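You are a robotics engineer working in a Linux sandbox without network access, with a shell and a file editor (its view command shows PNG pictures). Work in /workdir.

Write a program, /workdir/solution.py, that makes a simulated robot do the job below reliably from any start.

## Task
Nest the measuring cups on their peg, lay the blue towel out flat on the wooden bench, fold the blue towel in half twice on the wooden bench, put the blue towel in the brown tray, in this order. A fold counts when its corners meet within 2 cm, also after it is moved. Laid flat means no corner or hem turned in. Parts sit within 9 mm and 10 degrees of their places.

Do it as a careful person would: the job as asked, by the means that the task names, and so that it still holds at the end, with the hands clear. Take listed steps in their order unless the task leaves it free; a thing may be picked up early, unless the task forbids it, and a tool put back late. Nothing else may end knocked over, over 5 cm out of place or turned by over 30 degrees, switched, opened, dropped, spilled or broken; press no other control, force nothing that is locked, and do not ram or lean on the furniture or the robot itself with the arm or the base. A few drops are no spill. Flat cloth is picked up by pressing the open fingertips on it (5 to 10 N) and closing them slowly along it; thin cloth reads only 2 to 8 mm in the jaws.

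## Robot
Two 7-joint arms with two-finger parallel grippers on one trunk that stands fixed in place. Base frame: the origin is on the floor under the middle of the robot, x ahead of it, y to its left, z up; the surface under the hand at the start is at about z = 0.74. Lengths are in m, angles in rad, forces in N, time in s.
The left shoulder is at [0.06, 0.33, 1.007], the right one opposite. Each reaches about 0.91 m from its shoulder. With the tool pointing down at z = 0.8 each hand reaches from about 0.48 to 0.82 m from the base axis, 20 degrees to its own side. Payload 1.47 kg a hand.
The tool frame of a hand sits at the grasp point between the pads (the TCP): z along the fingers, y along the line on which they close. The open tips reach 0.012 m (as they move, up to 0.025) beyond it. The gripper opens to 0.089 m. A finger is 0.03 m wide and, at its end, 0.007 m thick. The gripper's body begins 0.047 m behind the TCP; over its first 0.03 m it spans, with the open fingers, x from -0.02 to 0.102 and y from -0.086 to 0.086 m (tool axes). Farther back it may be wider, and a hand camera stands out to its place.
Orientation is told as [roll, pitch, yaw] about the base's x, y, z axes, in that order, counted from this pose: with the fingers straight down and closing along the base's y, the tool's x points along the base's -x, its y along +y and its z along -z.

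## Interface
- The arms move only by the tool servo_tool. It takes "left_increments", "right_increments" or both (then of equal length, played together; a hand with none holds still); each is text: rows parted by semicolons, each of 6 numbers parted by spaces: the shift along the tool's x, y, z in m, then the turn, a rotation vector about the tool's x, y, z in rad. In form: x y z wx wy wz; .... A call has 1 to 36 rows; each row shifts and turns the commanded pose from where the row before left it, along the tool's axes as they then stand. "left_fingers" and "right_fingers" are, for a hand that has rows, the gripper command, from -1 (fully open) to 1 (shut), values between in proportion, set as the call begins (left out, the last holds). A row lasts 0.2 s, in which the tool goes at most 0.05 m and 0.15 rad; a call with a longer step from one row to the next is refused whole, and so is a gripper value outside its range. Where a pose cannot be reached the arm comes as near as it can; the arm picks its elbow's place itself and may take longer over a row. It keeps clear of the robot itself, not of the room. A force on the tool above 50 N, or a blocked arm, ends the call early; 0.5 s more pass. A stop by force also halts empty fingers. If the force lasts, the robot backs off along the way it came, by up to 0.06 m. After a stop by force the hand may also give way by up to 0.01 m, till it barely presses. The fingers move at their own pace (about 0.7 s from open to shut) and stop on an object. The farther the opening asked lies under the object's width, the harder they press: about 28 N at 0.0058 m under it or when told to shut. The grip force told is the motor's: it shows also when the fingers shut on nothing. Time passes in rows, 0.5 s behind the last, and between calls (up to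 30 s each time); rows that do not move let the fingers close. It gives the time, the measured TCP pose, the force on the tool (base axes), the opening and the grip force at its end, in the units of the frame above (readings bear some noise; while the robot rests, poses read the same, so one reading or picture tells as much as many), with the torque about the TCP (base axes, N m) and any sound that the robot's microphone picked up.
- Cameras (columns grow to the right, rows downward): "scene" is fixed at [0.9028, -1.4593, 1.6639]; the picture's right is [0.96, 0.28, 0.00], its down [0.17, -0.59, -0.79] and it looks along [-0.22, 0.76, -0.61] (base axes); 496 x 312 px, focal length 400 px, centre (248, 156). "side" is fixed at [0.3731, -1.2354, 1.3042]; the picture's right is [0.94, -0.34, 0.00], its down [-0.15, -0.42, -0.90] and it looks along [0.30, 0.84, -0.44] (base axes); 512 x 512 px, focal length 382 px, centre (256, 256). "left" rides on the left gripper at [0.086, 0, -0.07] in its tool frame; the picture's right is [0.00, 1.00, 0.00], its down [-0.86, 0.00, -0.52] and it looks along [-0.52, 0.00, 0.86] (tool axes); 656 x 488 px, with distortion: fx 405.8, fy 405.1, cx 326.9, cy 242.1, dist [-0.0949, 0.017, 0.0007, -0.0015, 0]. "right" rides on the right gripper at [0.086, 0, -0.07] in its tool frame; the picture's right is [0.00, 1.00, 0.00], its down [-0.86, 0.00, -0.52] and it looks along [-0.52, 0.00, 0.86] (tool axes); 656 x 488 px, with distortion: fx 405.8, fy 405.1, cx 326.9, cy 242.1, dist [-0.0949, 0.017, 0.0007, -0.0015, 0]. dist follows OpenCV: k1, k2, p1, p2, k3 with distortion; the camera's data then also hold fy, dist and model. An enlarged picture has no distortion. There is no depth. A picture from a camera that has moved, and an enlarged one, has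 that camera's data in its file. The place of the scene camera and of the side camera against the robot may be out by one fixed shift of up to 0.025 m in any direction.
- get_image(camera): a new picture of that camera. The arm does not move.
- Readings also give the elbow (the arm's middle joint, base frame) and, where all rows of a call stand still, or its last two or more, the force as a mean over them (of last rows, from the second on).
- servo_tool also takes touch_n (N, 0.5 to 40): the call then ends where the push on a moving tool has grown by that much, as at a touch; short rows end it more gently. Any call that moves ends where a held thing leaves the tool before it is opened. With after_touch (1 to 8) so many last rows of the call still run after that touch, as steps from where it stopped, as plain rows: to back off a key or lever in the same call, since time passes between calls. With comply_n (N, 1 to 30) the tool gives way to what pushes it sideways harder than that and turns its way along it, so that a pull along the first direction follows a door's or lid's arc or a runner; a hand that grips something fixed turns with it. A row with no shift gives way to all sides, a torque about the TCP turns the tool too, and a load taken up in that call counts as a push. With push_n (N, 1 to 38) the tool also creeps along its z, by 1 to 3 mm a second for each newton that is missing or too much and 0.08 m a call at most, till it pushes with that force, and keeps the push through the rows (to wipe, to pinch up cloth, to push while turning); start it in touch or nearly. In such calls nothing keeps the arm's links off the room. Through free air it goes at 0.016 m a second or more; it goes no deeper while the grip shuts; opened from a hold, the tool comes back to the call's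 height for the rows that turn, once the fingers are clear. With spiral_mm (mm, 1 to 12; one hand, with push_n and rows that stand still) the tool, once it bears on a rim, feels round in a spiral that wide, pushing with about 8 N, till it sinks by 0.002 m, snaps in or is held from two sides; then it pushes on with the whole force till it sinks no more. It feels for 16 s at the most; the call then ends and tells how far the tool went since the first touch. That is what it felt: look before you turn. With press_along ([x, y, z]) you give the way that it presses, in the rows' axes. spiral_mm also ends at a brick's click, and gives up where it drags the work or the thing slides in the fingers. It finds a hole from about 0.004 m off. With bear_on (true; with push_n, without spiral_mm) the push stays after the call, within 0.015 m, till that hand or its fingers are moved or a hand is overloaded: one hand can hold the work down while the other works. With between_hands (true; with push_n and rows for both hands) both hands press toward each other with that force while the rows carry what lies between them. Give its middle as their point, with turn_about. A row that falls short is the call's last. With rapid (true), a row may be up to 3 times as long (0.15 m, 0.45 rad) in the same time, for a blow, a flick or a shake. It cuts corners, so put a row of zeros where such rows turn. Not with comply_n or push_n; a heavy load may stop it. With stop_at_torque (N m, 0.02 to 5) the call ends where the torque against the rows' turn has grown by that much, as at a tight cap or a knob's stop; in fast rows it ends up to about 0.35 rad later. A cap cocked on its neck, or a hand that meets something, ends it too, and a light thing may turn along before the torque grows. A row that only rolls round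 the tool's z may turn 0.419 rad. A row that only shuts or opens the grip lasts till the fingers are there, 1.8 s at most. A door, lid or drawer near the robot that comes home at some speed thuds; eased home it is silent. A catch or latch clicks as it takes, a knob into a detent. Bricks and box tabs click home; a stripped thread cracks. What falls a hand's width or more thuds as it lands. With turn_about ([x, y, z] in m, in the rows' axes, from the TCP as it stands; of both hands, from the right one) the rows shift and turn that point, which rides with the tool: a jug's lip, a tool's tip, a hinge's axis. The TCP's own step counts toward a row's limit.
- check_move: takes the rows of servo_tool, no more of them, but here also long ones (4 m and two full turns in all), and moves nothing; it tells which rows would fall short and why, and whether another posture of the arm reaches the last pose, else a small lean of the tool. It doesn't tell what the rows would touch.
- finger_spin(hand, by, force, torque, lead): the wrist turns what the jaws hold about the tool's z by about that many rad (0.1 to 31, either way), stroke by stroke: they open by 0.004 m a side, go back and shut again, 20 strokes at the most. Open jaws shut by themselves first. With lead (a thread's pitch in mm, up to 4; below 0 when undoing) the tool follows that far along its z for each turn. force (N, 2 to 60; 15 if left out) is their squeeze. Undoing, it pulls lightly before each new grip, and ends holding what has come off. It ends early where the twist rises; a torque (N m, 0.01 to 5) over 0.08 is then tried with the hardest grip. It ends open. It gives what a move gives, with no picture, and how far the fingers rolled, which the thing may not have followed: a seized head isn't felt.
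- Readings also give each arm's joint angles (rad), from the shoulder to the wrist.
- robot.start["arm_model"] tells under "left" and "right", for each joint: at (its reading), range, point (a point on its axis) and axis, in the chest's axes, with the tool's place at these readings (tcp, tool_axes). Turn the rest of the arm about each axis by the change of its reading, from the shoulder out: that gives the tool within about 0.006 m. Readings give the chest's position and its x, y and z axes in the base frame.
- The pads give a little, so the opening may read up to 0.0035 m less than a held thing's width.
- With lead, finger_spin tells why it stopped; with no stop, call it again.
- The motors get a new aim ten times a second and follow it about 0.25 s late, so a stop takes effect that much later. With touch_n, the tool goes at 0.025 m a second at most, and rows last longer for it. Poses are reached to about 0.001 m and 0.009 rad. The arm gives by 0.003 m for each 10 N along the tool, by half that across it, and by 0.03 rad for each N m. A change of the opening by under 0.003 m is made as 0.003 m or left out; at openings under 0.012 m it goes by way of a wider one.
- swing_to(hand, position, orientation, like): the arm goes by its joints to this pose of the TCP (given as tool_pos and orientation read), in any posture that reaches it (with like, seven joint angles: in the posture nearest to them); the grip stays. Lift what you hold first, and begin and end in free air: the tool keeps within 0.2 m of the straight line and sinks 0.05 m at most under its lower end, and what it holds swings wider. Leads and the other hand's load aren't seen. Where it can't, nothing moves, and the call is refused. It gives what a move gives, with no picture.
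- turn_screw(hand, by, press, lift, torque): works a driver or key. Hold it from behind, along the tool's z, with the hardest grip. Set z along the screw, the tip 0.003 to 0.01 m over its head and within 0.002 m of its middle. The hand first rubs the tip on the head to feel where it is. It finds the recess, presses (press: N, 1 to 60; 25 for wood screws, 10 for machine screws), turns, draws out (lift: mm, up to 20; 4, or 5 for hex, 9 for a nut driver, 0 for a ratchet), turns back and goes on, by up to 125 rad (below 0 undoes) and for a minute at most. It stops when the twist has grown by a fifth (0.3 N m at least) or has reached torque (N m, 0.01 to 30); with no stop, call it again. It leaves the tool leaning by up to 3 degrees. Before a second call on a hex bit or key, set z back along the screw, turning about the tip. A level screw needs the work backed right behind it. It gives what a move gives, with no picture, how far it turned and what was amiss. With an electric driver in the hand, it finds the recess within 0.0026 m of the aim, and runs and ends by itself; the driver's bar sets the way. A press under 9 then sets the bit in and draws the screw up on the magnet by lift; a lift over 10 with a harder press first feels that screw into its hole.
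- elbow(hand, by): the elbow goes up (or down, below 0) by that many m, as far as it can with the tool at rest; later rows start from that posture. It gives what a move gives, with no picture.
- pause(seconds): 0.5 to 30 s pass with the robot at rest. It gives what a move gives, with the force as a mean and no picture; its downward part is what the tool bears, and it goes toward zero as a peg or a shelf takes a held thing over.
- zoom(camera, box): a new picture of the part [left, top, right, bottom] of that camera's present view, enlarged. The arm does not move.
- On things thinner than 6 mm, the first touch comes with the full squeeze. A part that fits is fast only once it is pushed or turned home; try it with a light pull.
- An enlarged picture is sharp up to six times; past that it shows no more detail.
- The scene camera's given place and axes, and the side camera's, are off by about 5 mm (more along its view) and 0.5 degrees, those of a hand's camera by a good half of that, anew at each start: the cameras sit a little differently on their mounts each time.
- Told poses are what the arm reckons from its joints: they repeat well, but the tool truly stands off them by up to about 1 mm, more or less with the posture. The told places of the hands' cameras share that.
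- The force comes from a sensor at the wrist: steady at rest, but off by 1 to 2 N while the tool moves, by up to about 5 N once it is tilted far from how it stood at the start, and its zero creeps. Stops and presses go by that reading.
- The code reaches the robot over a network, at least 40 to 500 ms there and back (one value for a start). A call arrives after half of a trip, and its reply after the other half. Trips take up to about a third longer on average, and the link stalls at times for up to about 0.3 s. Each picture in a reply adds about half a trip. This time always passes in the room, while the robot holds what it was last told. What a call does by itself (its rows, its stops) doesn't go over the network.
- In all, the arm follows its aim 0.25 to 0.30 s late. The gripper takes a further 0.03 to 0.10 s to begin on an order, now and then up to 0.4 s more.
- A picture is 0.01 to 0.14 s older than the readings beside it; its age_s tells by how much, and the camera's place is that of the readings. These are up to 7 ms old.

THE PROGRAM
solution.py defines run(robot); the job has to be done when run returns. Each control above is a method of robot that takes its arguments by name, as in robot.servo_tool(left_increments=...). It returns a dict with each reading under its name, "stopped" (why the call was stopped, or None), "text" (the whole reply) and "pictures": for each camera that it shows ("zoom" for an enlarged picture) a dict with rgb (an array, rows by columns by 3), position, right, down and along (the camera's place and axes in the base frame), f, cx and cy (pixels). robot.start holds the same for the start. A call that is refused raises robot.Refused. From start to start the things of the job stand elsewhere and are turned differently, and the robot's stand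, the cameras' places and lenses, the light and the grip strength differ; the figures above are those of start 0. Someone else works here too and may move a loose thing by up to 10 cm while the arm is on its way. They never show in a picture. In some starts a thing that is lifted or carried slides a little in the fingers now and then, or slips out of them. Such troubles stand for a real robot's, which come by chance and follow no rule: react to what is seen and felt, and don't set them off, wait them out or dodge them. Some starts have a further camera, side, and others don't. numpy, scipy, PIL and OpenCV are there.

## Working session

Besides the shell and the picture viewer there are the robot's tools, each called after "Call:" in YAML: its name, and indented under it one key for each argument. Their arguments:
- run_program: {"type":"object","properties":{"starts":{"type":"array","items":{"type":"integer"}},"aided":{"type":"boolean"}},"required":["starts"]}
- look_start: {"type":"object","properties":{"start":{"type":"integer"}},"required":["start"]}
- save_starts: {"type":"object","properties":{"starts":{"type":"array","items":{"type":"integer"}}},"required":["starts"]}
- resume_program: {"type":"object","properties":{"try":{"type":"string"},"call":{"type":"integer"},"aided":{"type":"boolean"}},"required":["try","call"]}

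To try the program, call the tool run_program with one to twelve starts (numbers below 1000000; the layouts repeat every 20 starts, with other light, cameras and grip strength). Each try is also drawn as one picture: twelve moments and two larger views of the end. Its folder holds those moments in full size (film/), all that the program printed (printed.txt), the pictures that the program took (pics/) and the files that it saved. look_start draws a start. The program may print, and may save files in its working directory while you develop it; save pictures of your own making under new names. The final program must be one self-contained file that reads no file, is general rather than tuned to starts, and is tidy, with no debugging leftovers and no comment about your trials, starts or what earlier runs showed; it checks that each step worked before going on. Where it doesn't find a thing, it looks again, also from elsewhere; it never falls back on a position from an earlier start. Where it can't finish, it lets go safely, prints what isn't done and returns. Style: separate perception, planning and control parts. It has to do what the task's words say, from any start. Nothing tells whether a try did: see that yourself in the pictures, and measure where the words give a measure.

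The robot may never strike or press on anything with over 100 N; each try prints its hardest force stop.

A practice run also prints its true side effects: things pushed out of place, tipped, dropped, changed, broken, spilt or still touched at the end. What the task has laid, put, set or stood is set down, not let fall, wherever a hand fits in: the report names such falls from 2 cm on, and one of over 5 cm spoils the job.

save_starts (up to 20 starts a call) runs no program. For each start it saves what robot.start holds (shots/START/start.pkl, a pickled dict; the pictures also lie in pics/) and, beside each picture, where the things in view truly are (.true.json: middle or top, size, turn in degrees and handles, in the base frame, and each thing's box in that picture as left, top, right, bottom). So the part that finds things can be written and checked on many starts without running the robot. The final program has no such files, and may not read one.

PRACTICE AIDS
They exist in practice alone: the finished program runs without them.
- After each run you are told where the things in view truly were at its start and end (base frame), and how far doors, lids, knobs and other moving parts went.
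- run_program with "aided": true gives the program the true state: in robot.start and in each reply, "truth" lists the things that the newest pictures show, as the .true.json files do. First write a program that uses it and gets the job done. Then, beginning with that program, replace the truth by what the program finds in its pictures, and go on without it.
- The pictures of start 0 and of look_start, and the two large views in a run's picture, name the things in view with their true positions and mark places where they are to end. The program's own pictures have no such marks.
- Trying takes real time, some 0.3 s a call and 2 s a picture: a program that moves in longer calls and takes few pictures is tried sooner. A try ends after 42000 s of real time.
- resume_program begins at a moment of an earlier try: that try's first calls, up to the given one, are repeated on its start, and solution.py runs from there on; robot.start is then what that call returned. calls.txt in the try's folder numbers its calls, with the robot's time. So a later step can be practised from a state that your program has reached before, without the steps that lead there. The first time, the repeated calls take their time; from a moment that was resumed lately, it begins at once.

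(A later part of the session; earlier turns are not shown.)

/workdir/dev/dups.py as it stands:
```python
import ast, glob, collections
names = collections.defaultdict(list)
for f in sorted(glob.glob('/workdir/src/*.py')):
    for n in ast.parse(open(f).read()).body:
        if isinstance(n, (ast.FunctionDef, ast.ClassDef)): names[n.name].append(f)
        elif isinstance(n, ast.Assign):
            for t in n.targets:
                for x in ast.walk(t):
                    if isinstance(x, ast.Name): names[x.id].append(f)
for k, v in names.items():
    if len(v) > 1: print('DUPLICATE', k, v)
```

```bash
cd /workdir; cat dev/exp_carry.py; cat dev/params.py; cat dev/towel_dbg.py; cat mkt.sh mkfinal.sh
```

```text
CASES = {101: ('047', 373, 376), 109: ('047', 548, 550)}
P = dict(steps=True)
exec(open('/workdir/dev/params.py').read())
def stored_view(eyes, hand, file):
    p = load_pic(file); tool = told_pose(p) * eyes.tool_in_camera[hand]
    return eyes.view(hand, (p, tool, [tool.apply(part) for part in finger_parts(FULL_OPENING)]))
def snap(hands, tag, angle, cams=('scene', 'side')):
    r = hands.arms.robot; tip = hands.tips('right'); p = tip - at_height(0.04 * direction(angle), 0.45 * (tip[2] - BENCH_Z)); ims = []
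    for cam in cams:
        if cam not in r.start['pictures']: continue
        d = r.start['pictures'][cam]; v = p - d['position']; z = v @ d['along']
        u, w = d['cx'] + d['f'] * (v @ d['right']) / z, d['cy'] + d['f'] * (v @ d['down']) / z
        hw, hh = int(d['f'] * 0.2 / z), int(d['f'] * 0.14 / z); H, W = d['rgb'].shape[:2]
        box = [int(np.clip(u - hw, 0, W - 2 * hw)), int(np.clip(w - hh, 0, H - 2 * hh))]; box += [box[0] + 2 * hw, box[1] + 2 * hh]
        im = r.zoom(camera=cam, box=box)['pictures']['zoom']['rgb'][:, :, ::-1]
        im = cv2.resize(im, (460, 322), interpolation=cv2.INTER_AREA); cv2.putText(im, tag, (3, 14), 0, 0.45, (0, 255, 255), 1)
        cv2.imwrite('%s_%02d.png' % (cam, len(PEEKS)), im)
    PEEKS.append(tag); t = r.thing('towel')
    if t:
        K = np.array(t['own_corners']); L = np.c_[(K[:, :2] - tip[:2]) @ direction(angle), (K[:, :2] - tip[:2]) @ normal(direction(angle)), K[:, 2] - 0.741]
        tray = hands.scene.tray
        log('SNAP', len(PEEKS) - 1, tag, 'past %.0f h %.0f' % (1000 * (tray.size[1] / 2 - tray.local(tip)[1]), 1000 * (tip[2] - BENCH_Z)), np.round(L * 1000).astype(int).tolist(), 'max4 %.0f' % (1000 * max(np.linalg.norm(a - b) for a in K for b in K)))
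def drag_path(spot, way, tray, knots):
    into, pivot = -tray.axes[1], spot - 0.12 * way
    path = [(pivot + 0.12 * direction(angle), 0.035, angle)
            for angle in heading(way) + np.linspace(0.0, wrap(heading(into) - heading(way)), 7)[1:]]
    start, end = path[-1][0], tray.middle + (knots[-1][0] - tray.size[1] / 2) * into
    lead, t = np.linalg.norm(end - start) / 3 * into, np.linspace(0, 1, 29)[1:, None] ** 0.7
    curve = np.hstack([(1 - t) ** 3, 3 * t * (1 - t) ** 2, 3 * t * t * (1 - t), t ** 3])
    path += [(point, 0.0, heading(into)) for point in curve @ [start, start + 0.3 * lead, end - 1.6 * lead, end]]
    past_rim = [tray.size[1] / 2 - tray.local(point)[1] for point, _, _ in path]
    heights = np.interp(past_rim, *np.transpose(knots))
    return [(point, height, angle) for (point, _, angle), height in zip(path, heights)]
def carry(folding, quad):
    self = folding; hands, arms, tray = self.hands, self.arms, self.scene.tray
    edge = unit(quad.corners[0] - quad.corners[3]); way = -normal(edge)
    pinch = Pinch("right", ClothHold(quad.middles[3] - 0.0075 * way + P.get('aside', 0.0) * edge, edge, -way), 1, 0.045, -0.22 * way)
    assert hands.hover([pinch])
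    hands.set_on([pinch], 5)
    for opening, rows in ((0.03, 1), (0.016, 1), (0.0, 3)):
        shift = at_height(-np.cos(pinch.lean) * way * (arms.opening("right") - opening) / 2, 0.0)
        arms.follow({"right": [arms.aim["right"].moved(shift)] * rows}, openings={"right": opening}, push_n=5)
    arms.shift({"right": 0.02 * UP}, speed=0.1)
    log('  SCOOP', arms.opening('right'))
    if P.get('hang'):
        spot, into = hands.tips("right")[:2], -tray.axes[1]
        path = [(spot - back * way, height, heading(way)) for back, height in P['rise']]; n1 = len(path)
        at = lambda past: tray.middle + (past - tray.size[1] / 2) * into
        phases = np.linspace(0.0, 2 * np.pi, 21)[1:]; a = path[-1][0]
        path += [(a + share * (at(P['hang'][0][0]) - a), path[-1][1], heading(way) + share * wrap(heading(into) - heading(way))) for share in (phases - np.sin(phases)) / (2 * np.pi)]; n2 = len(path)
        path += [(at(past), height, heading(into)) for past, height in P['hang']]
        P['at'] = [n1 - 1, n1, n2] + list(range(n2 + 1, len(path) + 1))
    else:
        path = drag_path(hands.tips("right")[:2], way, tray, P['knots'])
        past = np.array([tray.size[1] / 2 - tray.local(p)[1] for p, _, _ in path])
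        P['at'] = sorted({int(np.abs(past - a).argmin()) + 1 for a in P['snaps']} | {len(path)})
    poses = [pinch.carried(self.models["right"], xy, height, angle + np.pi / 2, -P.get('lean', 0.3) * direction(angle)) for xy, height, angle in path]
    if P['steps']:
        snap(hands, 'scooped', heading(way), ('scene',))
        done = 0
        for k in P.get('at', [3] + list(range(6, len(poses) + 1))):
            hands.run_through([{"right": pose} for pose in poses[done:k]], speed=P.get('speed', 0.08)); done = k
            snap(hands, 'step %d' % k, path[k - 1][2], P.get('cams', ('scene', 'side')))
    else:
        hands.run_through([{"right": pose} for pose in poses], speed=P.get('speed', 0.08))
        snap(hands, 'dragged', path[-1][2])
    arms.grip({"right": 0.03})
    arms.shift({"right": at_height(-0.012 * tray.axes[1], 0.015)}, speed=0.08)
    hands.let_go(0.03)
def run(robot):
    name, look, traylook = CASES[start_no()]
    r, arms, eyes, hands = resume_setup(robot, name)
    log('PARAMS', P)
    pic = lambda n: stored_view(eyes, 'right', '/workdir/runs/%s_start%d/pics/%03d_right.png' % (name, start_no(), n))
    hands.scene.note_tray(find_tray([pic(traylook)]))
    FOLDED[0] = 3; CAP[0] = 1e9
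    towel = hands.look(hands.scene.in_lane(0.22))
    if r.thing('towel'): fold_errors(r, 'start')
    try:
        carry(Folding(hands), towel.quad)
        towel = hands.look(hands.scene.tray.middle); fold_errors(r, 'tray')
    except Exception: log('BROKE', __import__('traceback').format_exc())
P.update(rise=[(0.02, 0.07), (0.06, 0.125), (0.11, 0.17), (0.12, 0.24)], hang=[(0.035, 0.2), (0.06, 0.16), (0.11, 0.115), (0.155, 0.065), (0.186, 0.024)])
import glob, json
def truth_of(job, corner):
    t = job.arms.robot.thing('towel')
    if not t: return ''
    K = np.array(t['own_corners'])
    if isinstance(corner, np.ndarray):
        d = np.linalg.norm(K[:, :2] - corner, axis=1); return '(%.2f %.2f) #%d@%.0f' % (*corner, d.argmin(), d.min() * 1000)
    k = np.linalg.norm(K[:, :2] - corner.place, axis=1).argmin()
    return '%s gap%.0f true#%d err %s z%.3f' % (corner.hem, corner.gap * 1000, k, np.round((corner.place - K[k, :2]) * 1000), K[k, 2])
NLOOK = [0]
def record(job, towel):
    r = job.arms.robot; t = r.thing('towel'); NLOOK[0] += 1
    if not FOLDED[0]: capped(r)
    log('LOOK', NLOOK[0], 'call', r.n, 't=%.0f' % r.t, 'held []', 'area %.3f' % (towel.share if towel.found else 0), 'open', t and t.get('lies_open'),
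        [('%.2f' % c.score, truth_of(job, c)) for c in towel.corners] if towel.found and not FOLDED[0] else '', t and t['own_corners'])
    if towel.found and (towel.share > 0.85 or FOLDED[0]):
        q = Quad(towel); log('  QUAD sides', q.sides, 'gaps', np.round(q.gaps * 1000), 'len', np.round(np.array(q.lengths) * 1000).astype(int), 'wid', np.round(np.array(q.widths) * 1000).astype(int))
    y = job.scene.lane if not towel.found or abs(towel.middle[1] - job.scene.lane) < 0.15 else towel.middle[1]
    im = draw_map(towel, (0.2, y - 0.3), (0.84, y + 0.3), extra=t['own_corners'] if t else (), corners=not FOLDED[0])
    cv2.imwrite('map_%02d.png' % NLOOK[0], im); MAP0[0] = np.array([0.2, y - 0.3])
FOLDED = [0]
def tell_plan(job, towel, plan, took):
    if not plan: return log('ACTION none took %.1f' % took)
    pair = plan[0]
    kind = 'hem' if all(p.hold.depth for p in pair) else 'part' if any(p.hold.depth > 0.4 for p in pair) else 'edge' if any(p.hold.depth for p in pair) else 'blind'
    log('ACTION', kind, '%.2f' % pair[0].cost, 'best %.2f' % hold_pairs(towel)[0][0], [truth_of(job.hands, p.hold.spot) for p in pair], 'faces', [int(p.face()) for p in pair], 'lean', [round(p.lean, 2) for p in pair], 'took %.1f' % took)
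    f = 'map_%02d.png' % NLOOK[0]; im = cv2.imread(f)
    if im is not None:
        for p in pair:
            a, b = ((np.array([p.hold.spot + k * PINCH / 2 * p.hold.inward for k in (1, -1)]) - MAP0[0]) / 0.002)[:, ::-1].round().astype(int)
            cv2.line(im, tuple(a), tuple(b), (0, 0, 255) if p.hand == 'left' else (0, 140, 255), 3)
        cv2.imwrite(f, im)
MAP0 = [0]
SHOTS = []
def shot(hands, tag, which=HANDS):
    for h in which:
        p = hands.arms.robot.get_image(camera=h)['pictures'][h]
        im = p['rgb'][190:420, 97:557, ::-1].copy(); cv2.putText(im, h[0] + ' ' + tag, (3, 14), 0, 0.45, (0, 255, 255), 1)
        SHOTS.append(im); cv2.imwrite('shot_%02d.png' % len(SHOTS), im)
    t = hands.arms.robot.thing('towel'); log('  SHOT', len(SHOTS), tag, t and t['own_corners'], t and t['top_z'])
def corner_errors(r, q):
    t = r.thing('towel')
    if t:
        K = np.array(t['own_corners']); k = np.linalg.norm(K[:, None, :2] - q.corners, axis=2).argmin(1); inward = np.sign(q.corners.mean(0) - q.corners[k])
        LASTNEAR[0] = [int(x) for x in np.flatnonzero(K[:, 0] < q.corners[:, 0].mean())]
        log('  CORNERS', np.round(np.c_[(K[:, :2] - q.corners[k]) * inward, K[:, 2] - 0.741] * 1000).astype(int).tolist(), 'near', [int(x) for x in np.flatnonzero(K[:, 0] < q.corners[:, 0].mean())], 'flat', q.is_flat())
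def setup(robot, cups=True):
    r = Spy(robot); arms = Arms(r); eyes = Eyes(arms)
    views = survey(arms, eyes)
    job = CupJob(arms, eyes, views['left'])
    tray = find_tray(views['right'])
    edge = find_bench_edge(views['left'] + views['right'])
    if cups:
        arms.travel({'right': rest_pose('right')}); log('CUPS', job.run())
    scene = Scene(edge, tray, job.board, [c for c in job.cups.values() if c and (cups or job.board.gap(c.pose.place) < 0)])
    log('SCENE edge %.3f lane %.3f' % (edge, scene.lane), scene.bed.middle, scene.bed.angle)
    return r, arms, eyes, ClothHands(arms, eyes, scene)

def fold_errors(r, tag):
    t = r.thing('towel'); K = np.array(t['own_corners']) if t else None
    if t: log('ERR', tag, 'pairs', np.round((K[0] - K[1]) * 1000), np.round((K[3] - K[2]) * 1000), 'max4 %.0f' % (1000 * max(np.linalg.norm(a - b) for a in K for b in K)), 'flat4 %.0f' % (1000 * max(np.linalg.norm((a - b)[:2]) for a in K for b in K)), 'top', t['top_z'], np.round((K - K.mean(0) * [1, 1, 0] - [0, 0, 0.741]) * 1000).astype(int).tolist())
def load_pic(f):
    d = json.load(open(f[:-4] + '.json')); d['rgb'] = cv2.imread(f)[:, :, ::-1].copy(); return d
def resume_setup(robot, run):
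    """Rebuilds what the survey of an earlier try found."""
    first = pickle.load(open('/workdir/shots/%d/start.pkl' % start_no(), 'rb'))
    r = Spy(robot); now = dict(robot.start); r.start = first
    arms = Arms(r); eyes = Eyes(arms); views = {}
    for hand in HANDS:
        pics = [load_pic(f) for f in sorted(glob.glob('/workdir/runs/%s_start%d/pics/*_%s.png' % (run, start_no(), hand)))[1:5]]
        tools = [told_pose(p) * eyes.tool_in_camera[hand] for p in pics]
        views[hand] = eyes.calibrate(hand, [(p, t, [t.apply(part) for part in finger_parts(FULL_OPENING)]) for p, t in zip(pics, tools)])[1:]
    job = CupJob(arms, eyes, views['left'])
    scene = Scene(find_bench_edge(views['left'] + views['right']), find_tray(views['right']), job.board, [job.cups['teal']])
    arms.state = now; arms.aim = {hand: arms.pose(hand) for hand in HANDS}
    return r, arms, eyes, ClothHands(arms, eyes, scene)
def run_no():
    import re
    m = re.search(r'(\d+)_', os.path.basename(os.getcwd())); return int(m.group(1)) if m else 0

def frame_errors(K):
    """Corners relative to their mean, along the hands' line (y) and across it."""
    return np.round((K - K.mean(0) * [1, 1, 0] - [0, 0, 0.741]) * 1000).astype(int).tolist()
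def peek(hands, tag):
    r = hands.arms.robot
    if type(r._r).__name__ == 'Fake': return
    p = np.mean([hands.tips(h) for h in hands.held], 0) - [0.03 * (tag in ('laid',)), 0, 0.09 * (tag in ('hang',))]
    d = r.start['pictures']['scene']; v = p - d['position']; z = v @ d['along']
    u, w = d['cx'] + d['f'] * (v @ d['right']) / z, d['cy'] + d['f'] * (v @ d['down']) / z
    box = [int(max(u - 62, 0)), int(max(w - 44, 0))]; box += [box[0] + 124, box[1] + 88]
    try:
        im = r.zoom(camera='scene', box=box)['pictures']['zoom']['rgb'][:, :, ::-1]
        im = cv2.resize(im, (460, 326), interpolation=cv2.INTER_AREA); cv2.putText(im, tag, (3, 30), 0, 0.45, (0, 255, 255), 1)
        PEEKS.append(tag); cv2.imwrite('peek_%02d.png' % len(PEEKS), im)
    except Exception as e: log('peek failed', e)
    t = r.thing('towel')
    if t: log('  PEEK', len(PEEKS), tag, np.array(t['own_corners']).mean(0), frame_errors(np.array(t['own_corners'])))
PEEKS = []

def SKIP_CUPS(job): return type(job.arms.robot._r).__name__ == 'Fake'
def tray_truth(r):
    t = r.thing('brown tray'); return t and (t['centre'], round(np.radians(t['yaw'] + 90), 3))
def tell_curls(hands, quad, curls):
    r = hands.arms.robot; t = r.thing('towel'); out = ''
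    if t:
        K = np.array(t['own_corners'])
        for k, c in zip((1, 2, 0, 3), curls):
            i = np.linalg.norm(K[:, :2] - quad.corners[k], axis=1).argmin(); inward = np.sign(quad.corners.mean(0) - quad.corners[k])
            out += ' | q%d #%d side %.0f top %.0f true %s' % (k, i, c * 1000, quad.gaps[k] * 1000, np.round(np.r_[(K[i, :2] - quad.corners[k]) * inward, K[i, 2] - 0.741] * 1000).astype(int).tolist())
    log('  CURLS', np.round(np.array(curls) * 1000).astype(int).tolist(), 'call', r.n, out)
def tell_cover(hands, was_open):
    view = hands.eyes.overview(Rectangle(hands.scene.in_lane(0.54), 0.0, (0.1, 0.2)))
    log('  COVER %.2f' % cloth_share(view, Rectangle(hands.scene.in_lane(0.24), 0.0, (0.08, 0.22))), was_open, 'call', hands.arms.robot.n)
FORCE = {}
def forced(job, stage, slack):
    if slack == 0 and FORCE.get(start_no()) == stage:
        log('ACTION FORCED redo'); return 0
    return stage
def check(job, towel, top_hem, stage):
    fold_errors(job.arms.robot, ('fold1', 'fold2', 'tray')[job.done - 1])
    log('RESULT', job.done, '->', stage, 't=%.0f' % job.arms.robot.t, top_hem[0], 'short', [round(1000 * towel.quad.shortfall(k, towel.views, top_hem)) for k in ([1, 2], [job.folding.stacked], [job.folding.stacked - 1])[job.done - 1]], 'tray %.2f' % towel.tray_around())
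    if job.done >= 2 and stage >= 3 and CLOSEUP:
        c = towel.quad.corners[2 if job.done == 2 else 1]
        job.arms.reach({'right': overhead(job.arms.model['right'], 0.8 * c + 0.2 * towel.middle, 0.22)}); job.hands.eyes.look('right'); log('CLOSEUP call', job.arms.robot.n)
CLOSEUP = False
def measure(hands, loose, tag):
    t = hands.arms.robot.thing('towel')
    if not t: return
    K = np.array(t['own_corners']); h = loose.hold
    left = normal(h.along); d = np.c_[(K[:, :2] - h.spot) @ left, (K[:, :2] - h.spot) @ h.along, K[:, 2] - 0.741] * 1000
    log('  M', tag, 'y', d[:, 0].round().astype(int).tolist(), 'x', d[:, 1].round().astype(int).tolist(), 'z', d[:, 2].round().astype(int).tolist(), 'op', hands.arms.opening('left'), hands.arms.opening('right'))
def cycles(*a): pass

def swing(hands):
    r = hands.arms.robot
    if type(r._r).__name__ == 'Fake': return
    X = []
    for _ in range(4):
        r.get_image(camera='scene'); t = r.thing('towel')
        if t and t.get('own_corners'): X.append(np.array(t['own_corners'])[:, 0])
    if X: log('  SWING', np.round((np.mean(X, 1) - hands.tips('right')[0]) * 1000), 'front', np.round((np.max(X) - hands.scene.edge) * 1000), 'back', np.round((np.min(X) - STAND_FRONT) * 1000))
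def tell_top(hands, quad, left, right, top):
    t = hands.arms.robot.thing('towel'); true = skew = None
    if t:
        K = np.array(t['own_corners']); up = LASTNEAR[0]; low = [k for k in range(4) if k not in up]
        skew = round(1000 * (K[up, 1].mean() - K[low, 1].mean()), 1); nr = min(up, key=lambda k: K[k, 1]); true = 1 if nr % 2 else -1
    log('  TOP left %.2f right %.2f' % (1000 * left, 1000 * right), 'cue', top, 'type', true, 'skew', skew, 'call', hands.arms.robot.n)
    return true if TRUE_TOP and true else FAKE_TOP if type(hands.arms.robot._r).__name__ == 'Fake' else top
TRUE_TOP = False; LASTNEAR = [None]; FAKE_TOP = -1
def capped(r):
    if r.t > CAP[0]: log('CAPPED'); CAP[0] = 1e9; raise RuntimeError('time cap')
CAP = [1500]
#!/bin/bash
cd /workdir; ./mk.sh src/00* src/20* src/3* src/4* src/50* src/60* src/7* src/90* dev/dbg.py dev/towelviz.py dev/towel_dbg.py "$@"
#!/bin/bash
# builds the tidy program from src alone
cd /workdir; cat src/*.py | grep -v '# DBG$' > solution.py; python3 -m py_compile solution.py && date
python3 dev/dups.py
python3 dev/unused.py
```

```bash
cd /workdir; cat src/50_control.py; cat src/90_run.py; cat tmp/carry2.py
```

```text
# ----------------------------------------------------------------------------
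# Control: arms and cameras
# ----------------------------------------------------------------------------
class Arms:
    """Moves the hands along paths given in the base frame.

    Rows count from the commanded pose, which is not told; aim is its estimate from the rows sent and the poses read.
    """

    ROW_SHIFT, ROW_TURN, ROWS = 0.048, 0.145, 36

    def __init__(self, robot):
        self.robot = robot
        self.state = robot.start
        self.model = {hand: Kinematics(robot.start, hand) for hand in HANDS}
        self.aim = {hand: self.pose(hand) for hand in HANDS}

    def pose(self, hand):
        axes = Rotation.from_euler("xyz", self.state[hand + "_orientation"]).as_matrix() @ FINGERS_DOWN
        return Pose(self.state[hand + "_tool_pos"], axes)

    def place(self, hand):
        return np.array(self.state[hand + "_tool_pos"])

    def joints(self, hand):
        return np.array(self.state[hand + "_joint angles"])

    def force(self, hand):
        return np.array(self.state[hand + "_contact_force"])

    def opening(self, hand):
        return self.state[hand + "_opening"]

    def parts(self, hand):
        """The hand and its arm as convex bodies."""
        return ([self.pose(hand).apply(part) for part in hand_parts(self.opening(hand))]
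                + [ball + ARM_RADIUS * BALL for ball in self.model[hand].balls(self.joints(hand))])

    def is_at(self, hand, pose):
        return self.pose(hand).distance_to(pose) < 0.006 and self.pose(hand).angle_to(pose) < 0.035

    def _servo(self, rows, openings, options):
        arguments = dict(options)
        for hand, hand_rows in rows.items():
            arguments[hand + "_increments"] = "; ".join(" ".join(f"{v:.6f}" for v in row) for row in hand_rows)
            if hand in openings:
                arguments[hand + "_fingers"] = float(np.clip(1 - 2 * openings[hand] / FULL_OPENING, -1, 1))
        self.state = self.robot.servo_tool(**arguments)
        for hand, hand_rows in rows.items():
            for row in hand_rows:
                self.aim[hand] = self.aim[hand] * Pose(row[:3], turn(row[3:]))
            diverted = self.state["stopped"] or "push_n" in options or hand + " hand out of reach" in self.state["text"]
            on_course = not diverted and self.is_at(hand, self.aim[hand])
            self.aim[hand] = self.aim[hand].toward(self.pose(hand), 0.6 if on_course else 1.0)
        return not self.state["stopped"]

    def follow(self, paths, speed=0.24, openings=None, **options):
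        """Runs the hands together through their lists of poses; False if the robot stopped early."""
        poses = {hand: self.aim[hand] for hand in paths}
        rows = {hand: [] for hand in paths}
        row_shift, row_turn = min(0.2 * speed, self.ROW_SHIFT), min(0.03 + speed, self.ROW_TURN)
        for goals in zip(*paths.values()):
            legs = {hand: (goal.place - poses[hand].place, turn_vector(poses[hand].axes.T @ goal.axes))
                    for hand, goal in zip(paths, goals)}
            count = max(max(np.linalg.norm(shift) / row_shift, np.linalg.norm(twist) / row_turn)
                        for shift, twist in legs.values())
            count = max(1, int(np.ceil(count - 1e-6)))
            for (hand, (shift, twist)), goal in zip(legs.items(), goals):
                for k in range(count):
                    axes = poses[hand].axes @ turn(twist * k / count)
                    rows[hand].append(np.r_[axes.T @ shift, twist] / count)
                poses[hand] = goal
        total = len(next(iter(rows.values())))
        return all(self._servo({hand: r[first:first + self.ROWS] for hand, r in rows.items()}, openings or {}, options)
                   for first in range(0, total, self.ROWS))

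    def move(self, hand, pose, opening=None, **options):
        """A straight move of one hand."""
        return self.follow({hand: [pose]}, openings=None if opening is None else {hand: opening}, **options)

    def shift(self, shifts, **options):
        """Shifts each hand by its vector, keeping its axes."""
        return self.follow({hand: [self.aim[hand].moved(by)] for hand, by in shifts.items()}, **options)

    def lift(self, hands, height=0.9):
        """Takes these hands straight up till they are clear of all that stands on the bench."""
        lifts = {hand: (height - self.place(hand)[2]) * UP for hand in hands if self.place(hand)[2] < height - 0.01}
        if lifts:
            self.shift(lifts)

    def grip(self, openings, rows=1, **options):
        """Sets the fingers while the hands stand still."""
        return self._servo({hand: [np.zeros(6)] * rows for hand in openings}, openings, options)

    def pause(self, seconds):
        self.state = self.robot.pause(seconds=seconds)

    def travel(self, goals, openings=None, speed=0.24):
        """Takes the hands through free air to their poses; True if all arrive."""
        paths = {hand: self.model[hand].route(self.joints(hand), self.aim[hand], goal) for hand, goal in goals.items()}
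        self.follow(paths, speed=speed, openings=openings)
        return all(self.is_at(hand, goal) for hand, goal in goals.items())

    def untwist(self, hand):
        """Lifts an empty hand well clear and lets the arm swing back into its natural posture."""
        model = self.model[hand]
        azimuth = SIDE[hand] * max(SIDE[hand] * model.azimuth(self.place(hand)), 0.0)
        pose = Pose(at_height(model.shoulder[:2] + 0.45 * direction(azimuth), 1.05), tool_axes(azimuth + np.pi))
        self.lift([hand], 0.97)
        try:
            self.state = self.robot.swing_to(hand=hand, position=pose.place.tolist(), like=model.posture(pose).tolist(),
                                             orientation=[0.0, 0.0, float(wrap(azimuth + np.pi))])
        except self.robot.Refused:
            return
        self.aim[hand] = self.pose(hand)

    def reach(self, goals, openings=None):
        """Takes empty hands through free air to their poses, untwisting an arm where that is needed."""
        for again in (False, True):
            for hand, goal in goals.items():
                if not self.is_at(hand, goal) and (again or self.model[hand].is_twisted(self.joints(hand))):
                    self.untwist(hand)
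            steps = plan_turns(self.model, {hand: self.joints(hand) for hand in HANDS}, self.aim, goals)
            if steps is None:
                log('  NO WAY', {h: g.place for h, g in goals.items()})  # DBG
                break
            if all(self.travel(step, openings) for step in steps):
                return True
        return False


class Eyes:
    """Takes pictures with the hands' cameras and keeps what is known about each camera."""

    def __init__(self, arms):
        self.arms, self.mounts, self.wood = arms, {}, {}
        pictures = arms.state["pictures"]
        self.tool_in_camera = {hand: told_pose(pictures[hand]).inverse() * arms.pose(hand) for hand in HANDS}

    def shoot(self, hand):
        """A raw picture, with the hand's pose and the parts of the robot that may show in it."""
        picture = self.arms.robot.get_image(camera=hand)["pictures"][hand]
        tool = told_pose(picture) * self.tool_in_camera[hand]
        hiding = [tool.apply(part) for part in finger_parts(self.arms.opening(hand))] + self.arms.parts(OTHER[hand])
        ahead = [part for part in hiding if ((part - picture["position"]) @ picture["along"]).min() > 0.01]
        return picture, tool, ahead

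    def calibrate(self, hand, shots):
        """Finds a camera's mount and colour cast from shots with open fingers; gives their views."""
        self.mounts[hand] = Mount([shot[0] for shot in shots], [shot[1] for shot in shots])
        self.wood[hand] = np.median([View(picture, hiding=hiding).wood for picture, _, hiding in shots], 0)
        return [self.view(hand, shot) for shot in shots]

    def view(self, hand, shot):
        view = View(shot[0], self.mounts[hand].pose, self.wood[hand], shot[2])
        view.tool = shot[1]
        return view

    def look(self, hand):
        return self.view(hand, self.shoot(hand))

    def overview(self, bare):
        """A view from the fixed camera; bare is a rectangle of the bench on which nothing lies."""
        picture = self.arms.robot.get_image(camera="scene")["pictures"]["scene"]
        view = View(picture, hiding=self.arms.parts("left") + self.arms.parts("right"))
        view.take_as_wood(np.array([at_height(point, BENCH_Z) for point in bare.border()]))
        return view

    def seek(self, hand, find, places):
        """Looks from over one place after the other till find makes out its thing in the views; else None."""
        views = []
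        for place in places:
            self.arms.reach({hand: overhead(self.arms.model[hand], np.asarray(place))}, {hand: FULL_OPENING})
            views.append(self.look(hand))
            thing = find(views)
            if thing:
                return thing
        return None


# ----------------------------------------------------------------------------
# The job
# ----------------------------------------------------------------------------
def survey(arms, eyes):
    """Each hand looks over its half of the bench from three sides, which also calibrates its camera."""
    shots = {hand: [eyes.shoot(hand)] for hand in HANDS}
    for around, lean in ((-1.6, 0.0), (0.0, 0.37), (1.6, 0.0)):
        arms.travel({hand: plan_view(arms.model[hand], np.array([0.53, 0.32 * SIDE[hand], BENCH_Z + 0.03]), 0.5,
                                     around * SIDE[hand], lean) for hand in HANDS})
        for hand in HANDS:
            shots[hand].append(eyes.shoot(hand))
    return {hand: eyes.calibrate(hand, shots[hand])[1:] for hand in HANDS}


class Job:
    """The whole job, each step only after the one before has worked."""

    STEPS = ("nest the measuring cups", "lay the towel flat", "fold the towel in half", "fold it in half again",
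             "put the towel in the tray")
    BOARD_SEARCH = [(0.45, 0.3), (0.65, 0.3), (0.45, 0.5)]

    def __init__(self, robot):
        self.arms = Arms(robot)
        self.eyes = Eyes(self.arms)
        self.cups, self.towel = None, None

    def run(self):
        views = survey(self.arms, self.eyes)
        self.cups = CupJob(self.arms, self.eyes, views["left"])
        edge, tray = find_bench_edge(views["left"] + views["right"]), find_tray(views["right"])
        self.arms.reach({"right": rest_pose("right")})
        if SKIP_CUPS(self): self.cups.run = lambda: True  # DBG
        if not self.cups.run():
            return
        log('CUPS True')  # DBG
        board = self.cups.board or self.eyes.seek("left", find_board, self.BOARD_SEARCH)
        tray = self.eyes.seek("right", find_tray, ([tray.middle] if tray else []) + TowelJob.TRAY_SEARCH)
        if board and tray:
            log('TRAY', tray.middle, round(tray.angle, 3), tray_truth(self.arms.robot))  # DBG
            scene = Scene(edge, tray, board, [cup for cup in self.cups.cups.values() if cup])
            log('SCENE edge %.3f lane %.3f' % (edge, scene.lane), scene.bed.middle, scene.bed.angle)  # DBG
            self.towel = TowelJob(ClothHands(self.arms, self.eyes, scene))
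            self.towel.run()

    def withdraw(self):
        """Sets down what is still held and takes the hands clear."""
        if self.cups and self.cups.hold:
            self.cups.set_down(self.cups.held)
        if self.towel:
            self.towel.hands.set_down()
        self.arms.lift(HANDS)
        self.arms.reach({hand: rest_pose(hand) for hand in HANDS})

    def undone(self):
        nested = self.cups is not None and len(self.cups.nested) == len(INNER_CUPS)
        return self.STEPS[nested + (self.towel.done if self.towel else 0):]


def run(robot):
    robot = Spy(robot)  # DBG
    job = Job(robot)
    for part in (job.run, job.withdraw):
        try:
            part()
        except Exception as trouble:
            print("Broke off:", repr(trouble))
            log('BROKE', __import__('traceback').format_exc())  # DBG
    print("Not done: " + ", ".join(job.undone()) + "." if job.undone() else "The job is done.")
    log('END', job.undone(), 't=%.0f' % robot.t)  # DBG
import sys,glob,re,numpy as np,ast
rows=[]
for d in sorted(sum((glob.glob(f'runs/{r}_start*') for r in sys.argv[1:]),[])):
    try: L=[l for l in open(d+'/log.txt') if not l.startswith('#')]
    except: continue
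    tray=None;pre=None;way=None;last=None;sc=0;att=0
    for l in L:
        if l.startswith('ATTEMPT'): att=int(l.split()[1])
        if l.startswith('TRAY'):
            v=re.findall(r'-?\d+\.?\d*',l); tray=np.array(v[:2],float),float(v[2])
        if l.startswith('LOOK') and '[[' in l: last=np.array(ast.literal_eval(l[l.rindex('[['):].strip())); t=int(re.search(r't=(\d+)',l).group(1))
        if l.startswith('ACTION carry'):
            v=np.array(re.findall(r'-?\d+\.?\d*',l),float); spot,way=v[:2],v[2:4]; pre=last
        if 'SCOOP' in l: sc=float(l.split()[1])*1000
        if l.startswith('RESULT 3') and pre is not None and tray is not None and float(l.split()[-1])>0.5:
            hem=l.split()[5]; outer=[0,3] if hem=='white' else [1,2]; inner=[k for k in range(4) if k not in outer]
            n=lambda v:np.array([-v[1],v[0]]); into=-n(np.array([np.cos(tray[1]),np.sin(tray[1])])); end=tray[0]+0.064*into
            A=np.c_[(pre[:,:2]-spot)@way,(pre[:,:2]-spot)@n(way)]*1000; B=np.c_[(last[:,:2]-end)@into,(last[:,:2]-end)@n(into)]*1000
            s=np.sign(A[:,1].mean()); A[:,1]*=s; B[:,1]*=s
            top=max(outer,key=lambda k:pre[k,2]); rest=[k for k in range(4) if k!=top]; bot=[k for k in outer if k!=top][0]
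            th=np.degrees(np.arctan2(B[inner,1].mean(),-B[inner,0].mean())-np.arctan2(A[inner,1].mean(),-A[inner,0].mean()))
            mv=(B-B[inner].mean(0))-(A-A[inner].mean(0))
            rows.append((th,'%s A%d t=%4d side %+d sc %.1f theta %5.1f  end %s top moved %s bottom moved %s max4 %2.0f -> %2.0f  trayang %.2f dx %.0f'%(d[5:],att,t,s,sc,th,B[inner].mean(0).round(),mv[top].round(),mv[bot].round(),1000*max(np.linalg.norm(a-b) for a in pre for b in pre),1000*max(np.linalg.norm(a-b) for a in last for b in last),tray[1],1000*(tray[0][0]-(spot-0.12*way)[0]))))
            pre=None
for th,r in sorted(rows): print(r)
```

```bash
cd /workdir; cat src/00_head.py; cat src/37_towel.py
```

```text
"""Nest the measuring cups, lay the towel flat, fold it twice and put it in the tray."""
from functools import cached_property, lru_cache
from itertools import combinations, product

import cv2
import numpy as np
from scipy.spatial.transform import Rotation

HANDS = ("left", "right")
SIDE = {"left": 1.0, "right": -1.0}
OTHER = {"left": "right", "right": "left"}
UP = np.array([0.0, 0.0, 1.0])
BENCH_Z = 0.74

# ----------------------------------------------------------------------------
# Geometry
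# ----------------------------------------------------------------------------
FINGERS_DOWN = np.diag([-1.0, 1.0, -1.0])


def unit(v):
    v = np.asarray(v, float)
    return v / max(np.linalg.norm(v), 1e-12)


def wrap(angle):
    return (angle + np.pi) % (2 * np.pi) - np.pi


def heading(v):
    return float(np.arctan2(v[1], v[0]))


def direction(angle):
    return np.array([np.cos(angle), np.sin(angle)])


def normal(v):
    """The plane vector turned a quarter turn counterclockwise."""
    return np.array([-v[1], v[0]])


def at_height(xy, z):
    return np.array([xy[0], xy[1], z])


def turn(vector):
    return cv2.Rodrigues(np.asarray(vector, float))[0]


def turn_vector(matrix):
    return Rotation.from_matrix(matrix).as_rotvec()


def tool_axes(yaw, lean=(0.0, 0.0)):
    """Fingers down at this yaw, then swung toward the plane vector lean by its length (rad)."""
    return turn([lean[1], -lean[0], 0.0]) @ turn([0.0, 0.0, yaw]) @ FINGERS_DOWN


class Pose:
    """A place and axes (the columns of a rotation); a * b is b, given in the frame a."""

    def __init__(self, place=(0.0, 0.0, 0.0), axes=np.eye(3)):
        self.place, self.axes = np.array(place, float), np.array(axes, float)

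    def __mul__(self, other):
        return Pose(self.apply(other.place), self.axes @ other.axes)

    def apply(self, points):
        return np.asarray(points) @ self.axes.T + self.place

    def inverse(self):
        return Pose(-self.place @ self.axes, self.axes.T)

    def moved(self, shift, twist=(0.0, 0.0, 0.0)):
        """Shifted and turned along the axes of the frame it is given in."""
        return Pose(self.place + shift, turn(twist) @ self.axes)

    def offset_from(self, other):
        """The shift and twist by which the other pose is moved onto this one."""
        return np.r_[self.place - other.place, turn_vector(self.axes @ other.axes.T)]

    def toward(self, other, share):
        return self.moved(*(share * other.offset_from(self)).reshape(2, 3))

    def angle_to(self, other):
        return float(np.linalg.norm(turn_vector(self.axes.T @ other.axes)))

    def distance_to(self, other):
        return float(np.linalg.norm(self.place - other.place))


def circle(radius, z, x=0.0, count=64):
    angles = np.arange(count) * 2 * np.pi / count
    return np.c_[x + radius * np.cos(angles), radius * np.sin(angles), np.full(count, z)]


def box(xs, ys, zs):
    return np.array([[x, y, z] for x in xs for y in ys for z in zs], float)


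# ----------------------------------------------------------------------------
# The hand, in its tool frame
# ----------------------------------------------------------------------------
FULL_OPENING = 0.0888
ARM_RADIUS = 0.06
BALL = np.r_[circle(1.08, 0.0, count=8), circle(0.76, 0.76, count=8), circle(0.76, -0.76, count=8), [UP, -UP]]
HAND_BALLS = np.array([[0.086, 0, -0.07, 0.032]] + [[0, side * 0.03, z, radius] for side in (1, -1) for z, radius in
                                                    ((-0.015, 0.03), (-0.075, 0.042), (-0.125, 0.042))])
CAMERA = Pose([0.0863, 0.0, -0.0704], turn([0, -0.5434, 0]) @ turn([0, 0, np.pi / 2]))


def tip_reach(opening):
    """How far the fingertips stand beyond the TCP; they swing on links as they close."""
    return float(np.interp(opening, [0.0, 0.02, 0.05, 0.07, FULL_OPENING], [0.0275, 0.027, 0.024, 0.0195, 0.0125]))


def finger_parts(opening):
    """The two fingers with their links, each as the corner points of a convex body."""
    tip, pad = tip_reach(opening), opening / 2
    finger = np.r_[box((-0.016, 0.016), (pad, pad + 0.009), (tip + 0.001,)),
                   box((-0.017, 0.017), (pad, pad + 0.013), (tip - 0.04,))]
    link = box((-0.019, 0.019), (pad - 0.002, pad + 0.035), (tip - 0.038, tip - 0.075))
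    return [part * [1, side, 1] for part in (finger, link) for side in (1, -1)]


def hand_parts(opening):
    """The fingers, the gripper's body and the camera with its stalk."""
    return finger_parts(opening) + [box((-0.04, 0.04), (-0.066, 0.066), (-0.06, -0.15)),
                                    np.r_[box((0.066, 0.106), (-0.022, 0.022), (-0.052, -0.088)),
                                          box((0.03,), (-0.01, 0.01), (-0.115, -0.13))]]


# ----------------------------------------------------------------------------
# Perception: the towel
# ----------------------------------------------------------------------------
TOWEL_LENGTH, TOWEL_WIDTH, CLOTH_Z = 0.45, 0.336, BENCH_Z + 0.002
BLUE, PALE, BARE = range(3)
CLOTH_SHADES = {BLUE: ("blue",), PALE: ("white", "grey")}
ANY_CLOTH = CLOTH_SHADES[BLUE] + CLOTH_SHADES[PALE]
# The stripes run along the short edges; these are the bands on both sides of each of the two hems.
HEM_BANDS = {"blue": [(-0.015, 0.0, BARE), (0.0, 0.019, BLUE), (0.019, 0.041, PALE), (0.041, 0.063, PALE)],
             "white": [(-0.015, 0.0, BARE), (0.0, 0.021, PALE), (0.021, 0.0435, BLUE), (0.0435, 0.064, PALE)]}
SURE = 0.72  # the score from which a corner counts as recognised


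class Corner:
    """A corner of the towel, with the ways along its long edge and along its hem, and how well it shows.

    Its place is where the two edges would meet; gap tells how much of the tip is curled or turned in.
    """

    def __init__(self, place, inward, along, hem=None, score=0.0, gap=0.0):
        self.place, self.inward, self.along, self.hem, self.score, self.gap = place, inward, along, hem, score, gap

    def at(self, inward, along):
        return self.place + inward * self.inward + along * self.along


@lru_cache(maxsize=None)
def corner_patches(hem):
    """The patches of one colour along both edges of a corner, short of its tip, as (points, colour)."""
    def patch(inward, along):
        return np.dstack(np.meshgrid(np.linspace(*inward, 4), np.linspace(*along, 4))).reshape(-1, 2)

    patches = [(patch((near + 0.003, far - 0.003), along), colour) for near, far, colour in HEM_BANDS[hem]
               for along in ((0.04, 0.06), (0.07, 0.095))]
    patches += [(patch((0.047, 0.06), (0.002, 0.016)), PALE), (patch((0.035, 0.06), (-0.012, -0.002)), BARE),
                (patch((-0.012, 0.025), (-0.015, -0.006)), BARE)]
    return np.array([points for points, _ in patches]), np.array([colour for _, colour in patches])


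class TowelMap:
    """The towel seen from above: the colours of the bench's cells and the towel's outline among them."""

    def __init__(self, views, scene):
        self.grid, self.views = Grid(0.002, (0.16, -0.76), (1.04, 0.5)), views
        blue, pale, count = self.grid.likeness(views, CLOTH_Z, *CLOTH_SHADES.values())
        self.seen, possible = count > 0, scene.may_be_cloth(self.grid.xy)
        blue, pale = blue * possible, pale * possible
        self.colours = np.dstack([blue, pale, np.clip(self.seen - blue - pale, 0, 1)]).astype(np.float32)
        cloth = cv2.morphologyEx((blue + pale > 0.5).astype(np.uint8), cv2.MORPH_OPEN, np.ones((3, 3), np.uint8))
        _, labels = cv2.connectedComponents(cloth)
        stripes = np.bincount(labels.ravel(), ((blue > 0.6) & (cloth > 0)).ravel())
        self.found = stripes.max() * self.grid.step ** 2 > 0.0008
        self.mask = np.zeros_like(cloth)
        if self.found:
            contour = max(cv2.findContours((labels == stripes.argmax()).astype(np.uint8), cv2.RETR_EXTERNAL,
                                           cv2.CHAIN_APPROX_NONE)[0], key=len)
            cv2.fillPoly(self.mask, [contour], 1)
            self.outline = self.grid.points(contour[:, 0])
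            self.points = self.grid.xy[self.mask > 0]
            self.middle = self.points.mean(0)
            self.share = len(self.points) * self.grid.step ** 2 / (TOWEL_LENGTH * TOWEL_WIDTH)
            self.is_spread = self.share > 0.85

    def colours_at(self, points):
        cells = self.grid.cells(points)
        return sample(self.colours, cells.reshape(len(cells), -1, 2)).reshape(cells.shape[:-1] + (3,))

    def gap_to(self, point):
        return float(np.linalg.norm(self.outline - point, axis=1).min())

    def covers(self, points):
        """For each point, from 0 to 1, whether it lies on the towel."""
        return sample(self.mask.astype(np.float32), self.grid.cells(points)[None])[0]

    def chord(self, start, end):
        """The length of the cloth on the line through two points."""
        beyond = 0.04 * unit(end - start)
        points = np.linspace(start - beyond, end + beyond, 500)
        return float(self.covers(points).sum() * np.linalg.norm(points[1] - points[0]))

    def chords(self, first, last):
        """The chords on ten lines that lie evenly between two others, each given by two points."""
        return [self.chord(*ends) for ends in np.linspace(first, last, 12)[1:-1]]

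    @cached_property
    def tips(self):
        """The points at which the outline juts out, the sharpest first, each with the way into the cloth."""
        radius, tips = 0.025, []
        near = [self.points[np.linalg.norm(self.points - point, axis=1) < radius] for point in self.outline[::2]]
        shares = np.array([len(points) for points in near]) * self.grid.step ** 2 / (np.pi * radius ** 2)
        for k in np.argsort(shares):
            point = self.outline[2 * k]
            if shares[k] < 0.46 and all(np.linalg.norm(point - other) > radius for other, _ in tips):
                tips.append((point, unit(near[k].mean(0) - point)))
        return tips

    def match_corner(self, guess, hem, reach, twist):
        """The corner with this hem that shows best within reach and twist of a guess."""
        patches, colours = corner_patches(hem)
        shifts = np.dstack(np.meshgrid(*[np.linspace(-reach, reach, 7)] * 2)).reshape(-1, 2)
        frames = np.array([[guess.inward, guess.along] @ turn(-angle * UP)[:2, :2]
                           for angle in np.linspace(-twist, twist, 11)])
        points = guess.place + shifts[:, None, None, None] + (patches @ frames[:, None])
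        shown = self.colours_at(points.reshape((-1,) + points.shape[2:])).mean(2)[:, np.arange(len(colours)), colours]
        best = (shown.mean(1) + 0.3 * shown.min(1)).argmax()
        place = guess.place + shifts[best // len(frames)]
        return Corner(place, *frames[best % len(frames)], hem, float(shown[best].min()), self.gap_to(place))

    @cached_property
    def corners(self):
        """The corners that are recognised at the tips of the outline, the best first."""
        found, corners = [], []
        for point, way in self.tips:
            edges = unit(way + normal(way)), unit(way - normal(way))
            for order, hem in product((1, -1), HEM_BANDS):
                corner = Corner(point - 0.006 * way, *edges[::order])
                for reach, twist in ((0.024, 0.55), (0.008, 0.12), (0.003, 0.04)):
                    corner = self.match_corner(corner, hem, reach, twist)
                found.append(corner)
        for corner in sorted(found, key=lambda corner: 8 * corner.gap - corner.score):
            sure = corner.score > (SURE if corner.gap < 0.018 else 0.93) and corner.gap < 0.026
            if sure and all(np.linalg.norm(corner.place - other.place) > 0.035 for other in corners):
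                corners.append(corner)
        return corners

    def traces(self, point):
        """The outline from near a point on, in both senses, each with 1 if the cloth lies to its left, else -1."""
        run = np.roll(self.outline, -np.linalg.norm(self.outline - point, axis=1).argmin(), 0)
        sense = np.sign(cv2.contourArea(run.astype(np.float32), oriented=True))
        return (run, sense), (run[::-1], -sense)

    @cached_property
    def quad(self):
        return Quad(self)

    def hidden(self):
        """The points of the outline beyond which the views show nothing."""
        beside = cv2.dilate((~self.seen).astype(np.uint8), np.ones((9, 9), np.uint8))
        return self.grid.xy[(beside > 0) & (self.mask > 0)]

    def near_hem(self):
        """The shades of the flat towel's near hem."""
        corners = self.quad.corners
        colours = self.colours_at(np.linspace(*(0.98 * corners[[1, 2]] + 0.02 * corners[[0, 3]]), 30)).mean(0)
        return CLOTH_SHADES[BLUE if colours[BLUE] > colours[PALE] else PALE]

    def tray_around(self):
        """The share of the outline beyond which the tray shows."""
        brown, _ = self.grid.likeness(self.views, CLOTH_Z, ("brown",))
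        inner, outer = (cv2.dilate(self.mask, np.ones((size, size), np.uint8)) for size in (5, 9))
        return float((brown[outer > inner] > 0.5).mean())


class Quad:
    """The four straight edges that fit the towel's outline.

    The corners are the far left, near left, near right and far right one; the sides left, near, right and far.
    """

    def __init__(self, towel):
        middle, size, angle = cv2.minAreaRect(towel.outline.astype(np.float32))
        turns = int(np.round(angle / 90))
        frame = Rectangle(middle, np.radians(angle - 90 * turns), np.roll(size, turns))
        local, lines = frame.local(towel.outline), []
        for axis, sign in ((0, 1), (1, 1), (0, -1), (1, -1)):
            edge = (np.abs(local[:, 1 - axis]) < 0.42 * frame.size[1 - axis]) & (sign * local[:, axis] > 0)
            points = towel.outline[edge] if edge.sum() > 5 else towel.outline
            line = cv2.fitLine(points.astype(np.float32), cv2.DIST_L1, 0, 1e-4, 1e-3).ravel()
            out = normal(line[:2]) * np.sign(sign * normal(line[:2]) @ frame.axes[axis])
            lines.append(np.r_[out, out @ line[2:] + towel.grid.step / 2])
        pairs = np.stack([lines, np.roll(lines, -1, 0)], 1)
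        self.corners = np.array([np.linalg.lstsq(pair[:, :2], pair[:, 2], rcond=None)[0] for pair in pairs])
        self.sides = np.linalg.norm(self.corners - np.roll(self.corners, -1, 0), axis=1)
        self.middles = (self.corners + np.roll(self.corners, -1, 0)) / 2
        self.gaps = np.array([towel.gap_to(corner) for corner in self.corners])
        self.lengths = towel.chords(self.corners[[0, 1]], self.corners[[3, 2]])
        self.widths = towel.chords(self.corners[[0, 3]], self.corners[[1, 2]])

    def matches(self, length, width, under, over, gap):
        """Whether it is a full rectangle of this length (outward from the robot) and width, with no corner missing."""
        errors = np.r_[np.subtract(self.lengths, length), np.subtract(self.widths, width)]
        return -under < errors.min() and errors.max() < over and self.gaps.max() < gap

    def is_flat(self, slack=0.0):
        return self.matches(TOWEL_LENGTH, TOWEL_WIDTH, 0.011 + 2 * slack, 0.035, 0.015 + slack)

    def is_half(self, slack=0.0):
        return self.matches(TOWEL_LENGTH / 2, TOWEL_WIDTH, 0.01 + slack, 0.016 + slack, 0.02 + slack)

    def is_quarter(self, slack=0.0, turned=False):
        sides = (TOWEL_WIDTH / 2, TOWEL_LENGTH / 2)[::-1 if turned else 1]
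        return self.matches(*sides, 0.01 + slack, 0.017 + slack, 0.02 + slack)

    def shortfall(self, k, views, shades):
        """By how much, up to 0.03 m, cloth of these shades stays short of a corner in the views."""
        corner = self.corners[k]
        grid, edges = Grid(0.001, corner - 0.04, corner + 0.04), self.corners[[k - 1, (k + 1) % 4]] - corner
        inside = np.all((grid.xy - corner) @ edges.T > -0.004 * np.linalg.norm(edges, axis=1), axis=-1)
        own = (grid.likeness(views, CLOTH_Z, shades)[0] > 0.5) & inside
        patches = cv2.morphologyEx(own.astype(np.uint8), cv2.MORPH_OPEN, np.ones((7, 7), np.uint8))
        return float(np.linalg.norm(grid.xy[patches > 0] - corner, axis=1).min(initial=0.03))

    def underlap(self, k, view):
        """How widely the lower of two layers shows beside a near corner: its blue stripes lie under pale ones."""
        corner, step = self.corners[k], 0.0005
        along, inward = (unit(self.corners[other] - corner) for other in (3 * (k - 1), 3 - k))
        across = np.arange(-0.008, 0.024, step)[:, None] * inward
        points = corner + np.arange(0.006, 0.11, 0.001)[:, None, None] * along + across
        blue = sample(view.likeness("blue"), view.project(np.dstack([points, np.full(points.shape[:2], CLOTH_Z)])))
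        pale_on_top = (blue[:, -12:].mean(1, keepdims=True) < 0.3).astype(np.uint8)
        pale_on_top = cv2.erode(pale_on_top, np.ones((7, 1), np.uint8))
        return step * float((blue * pale_on_top).sum() / max(pale_on_top.sum(), 1))

    def has_far_hem(self):
        return (abs(self.sides[3] - TOWEL_WIDTH) < 0.06 and min(self.sides[[0, 2]]) > 0.27
                and max(self.gaps[[0, 3]]) < 0.06)

    def hems(self):
        """The pairs of corners at the ends of those sides that are as long as a hem, the neatest first."""
        pairs = []
        for k in np.flatnonzero(np.abs(self.sides - TOWEL_WIDTH) < 0.03):
            ends = [(k, k - 1, (k + 1) % 4), ((k + 1) % 4, (k + 2) % 4, k)]
            pairs.append([Corner(self.corners[at], *(unit(self.corners[other] - self.corners[at]) for other in others),
                                 "any", 1.0, self.gaps[at]) for at, *others in ends])
        return sorted((pair for pair in pairs if max(corner.gap for corner in pair) < 0.045),
                      key=lambda pair: sum(corner.gap for corner in pair))


def hem_pairs(corners):
    """The pairs of corners that may be the two ends of one hem."""
    for first, second in combinations(corners, 2):
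        apart = second.place - first.place
        facing = min(first.along @ unit(apart), -second.along @ unit(apart)) > 0.8 and np.linalg.norm(apart) > 0.24
        clear = min(first.score, second.score) > 0.92 and max(first.gap, second.gap) < 0.008
        if first.hem == second.hem and np.linalg.norm(apart) < TOWEL_WIDTH + 0.015 and (facing or clear):
            yield first, second


def cloth_share(view, place):
    """The share of a rectangle of the bench in which a view shows the towel."""
    grid = Grid(0.005, place.middle - 0.2, place.middle + 0.2)
    cloth, count = grid.likeness([view], CLOTH_Z, ANY_CLOTH)
    shown = (place.gap(grid.xy) < 0) & (count > 0)
    return (cloth[shown] > 0.5).sum() / max(shown.sum(), 1)
```

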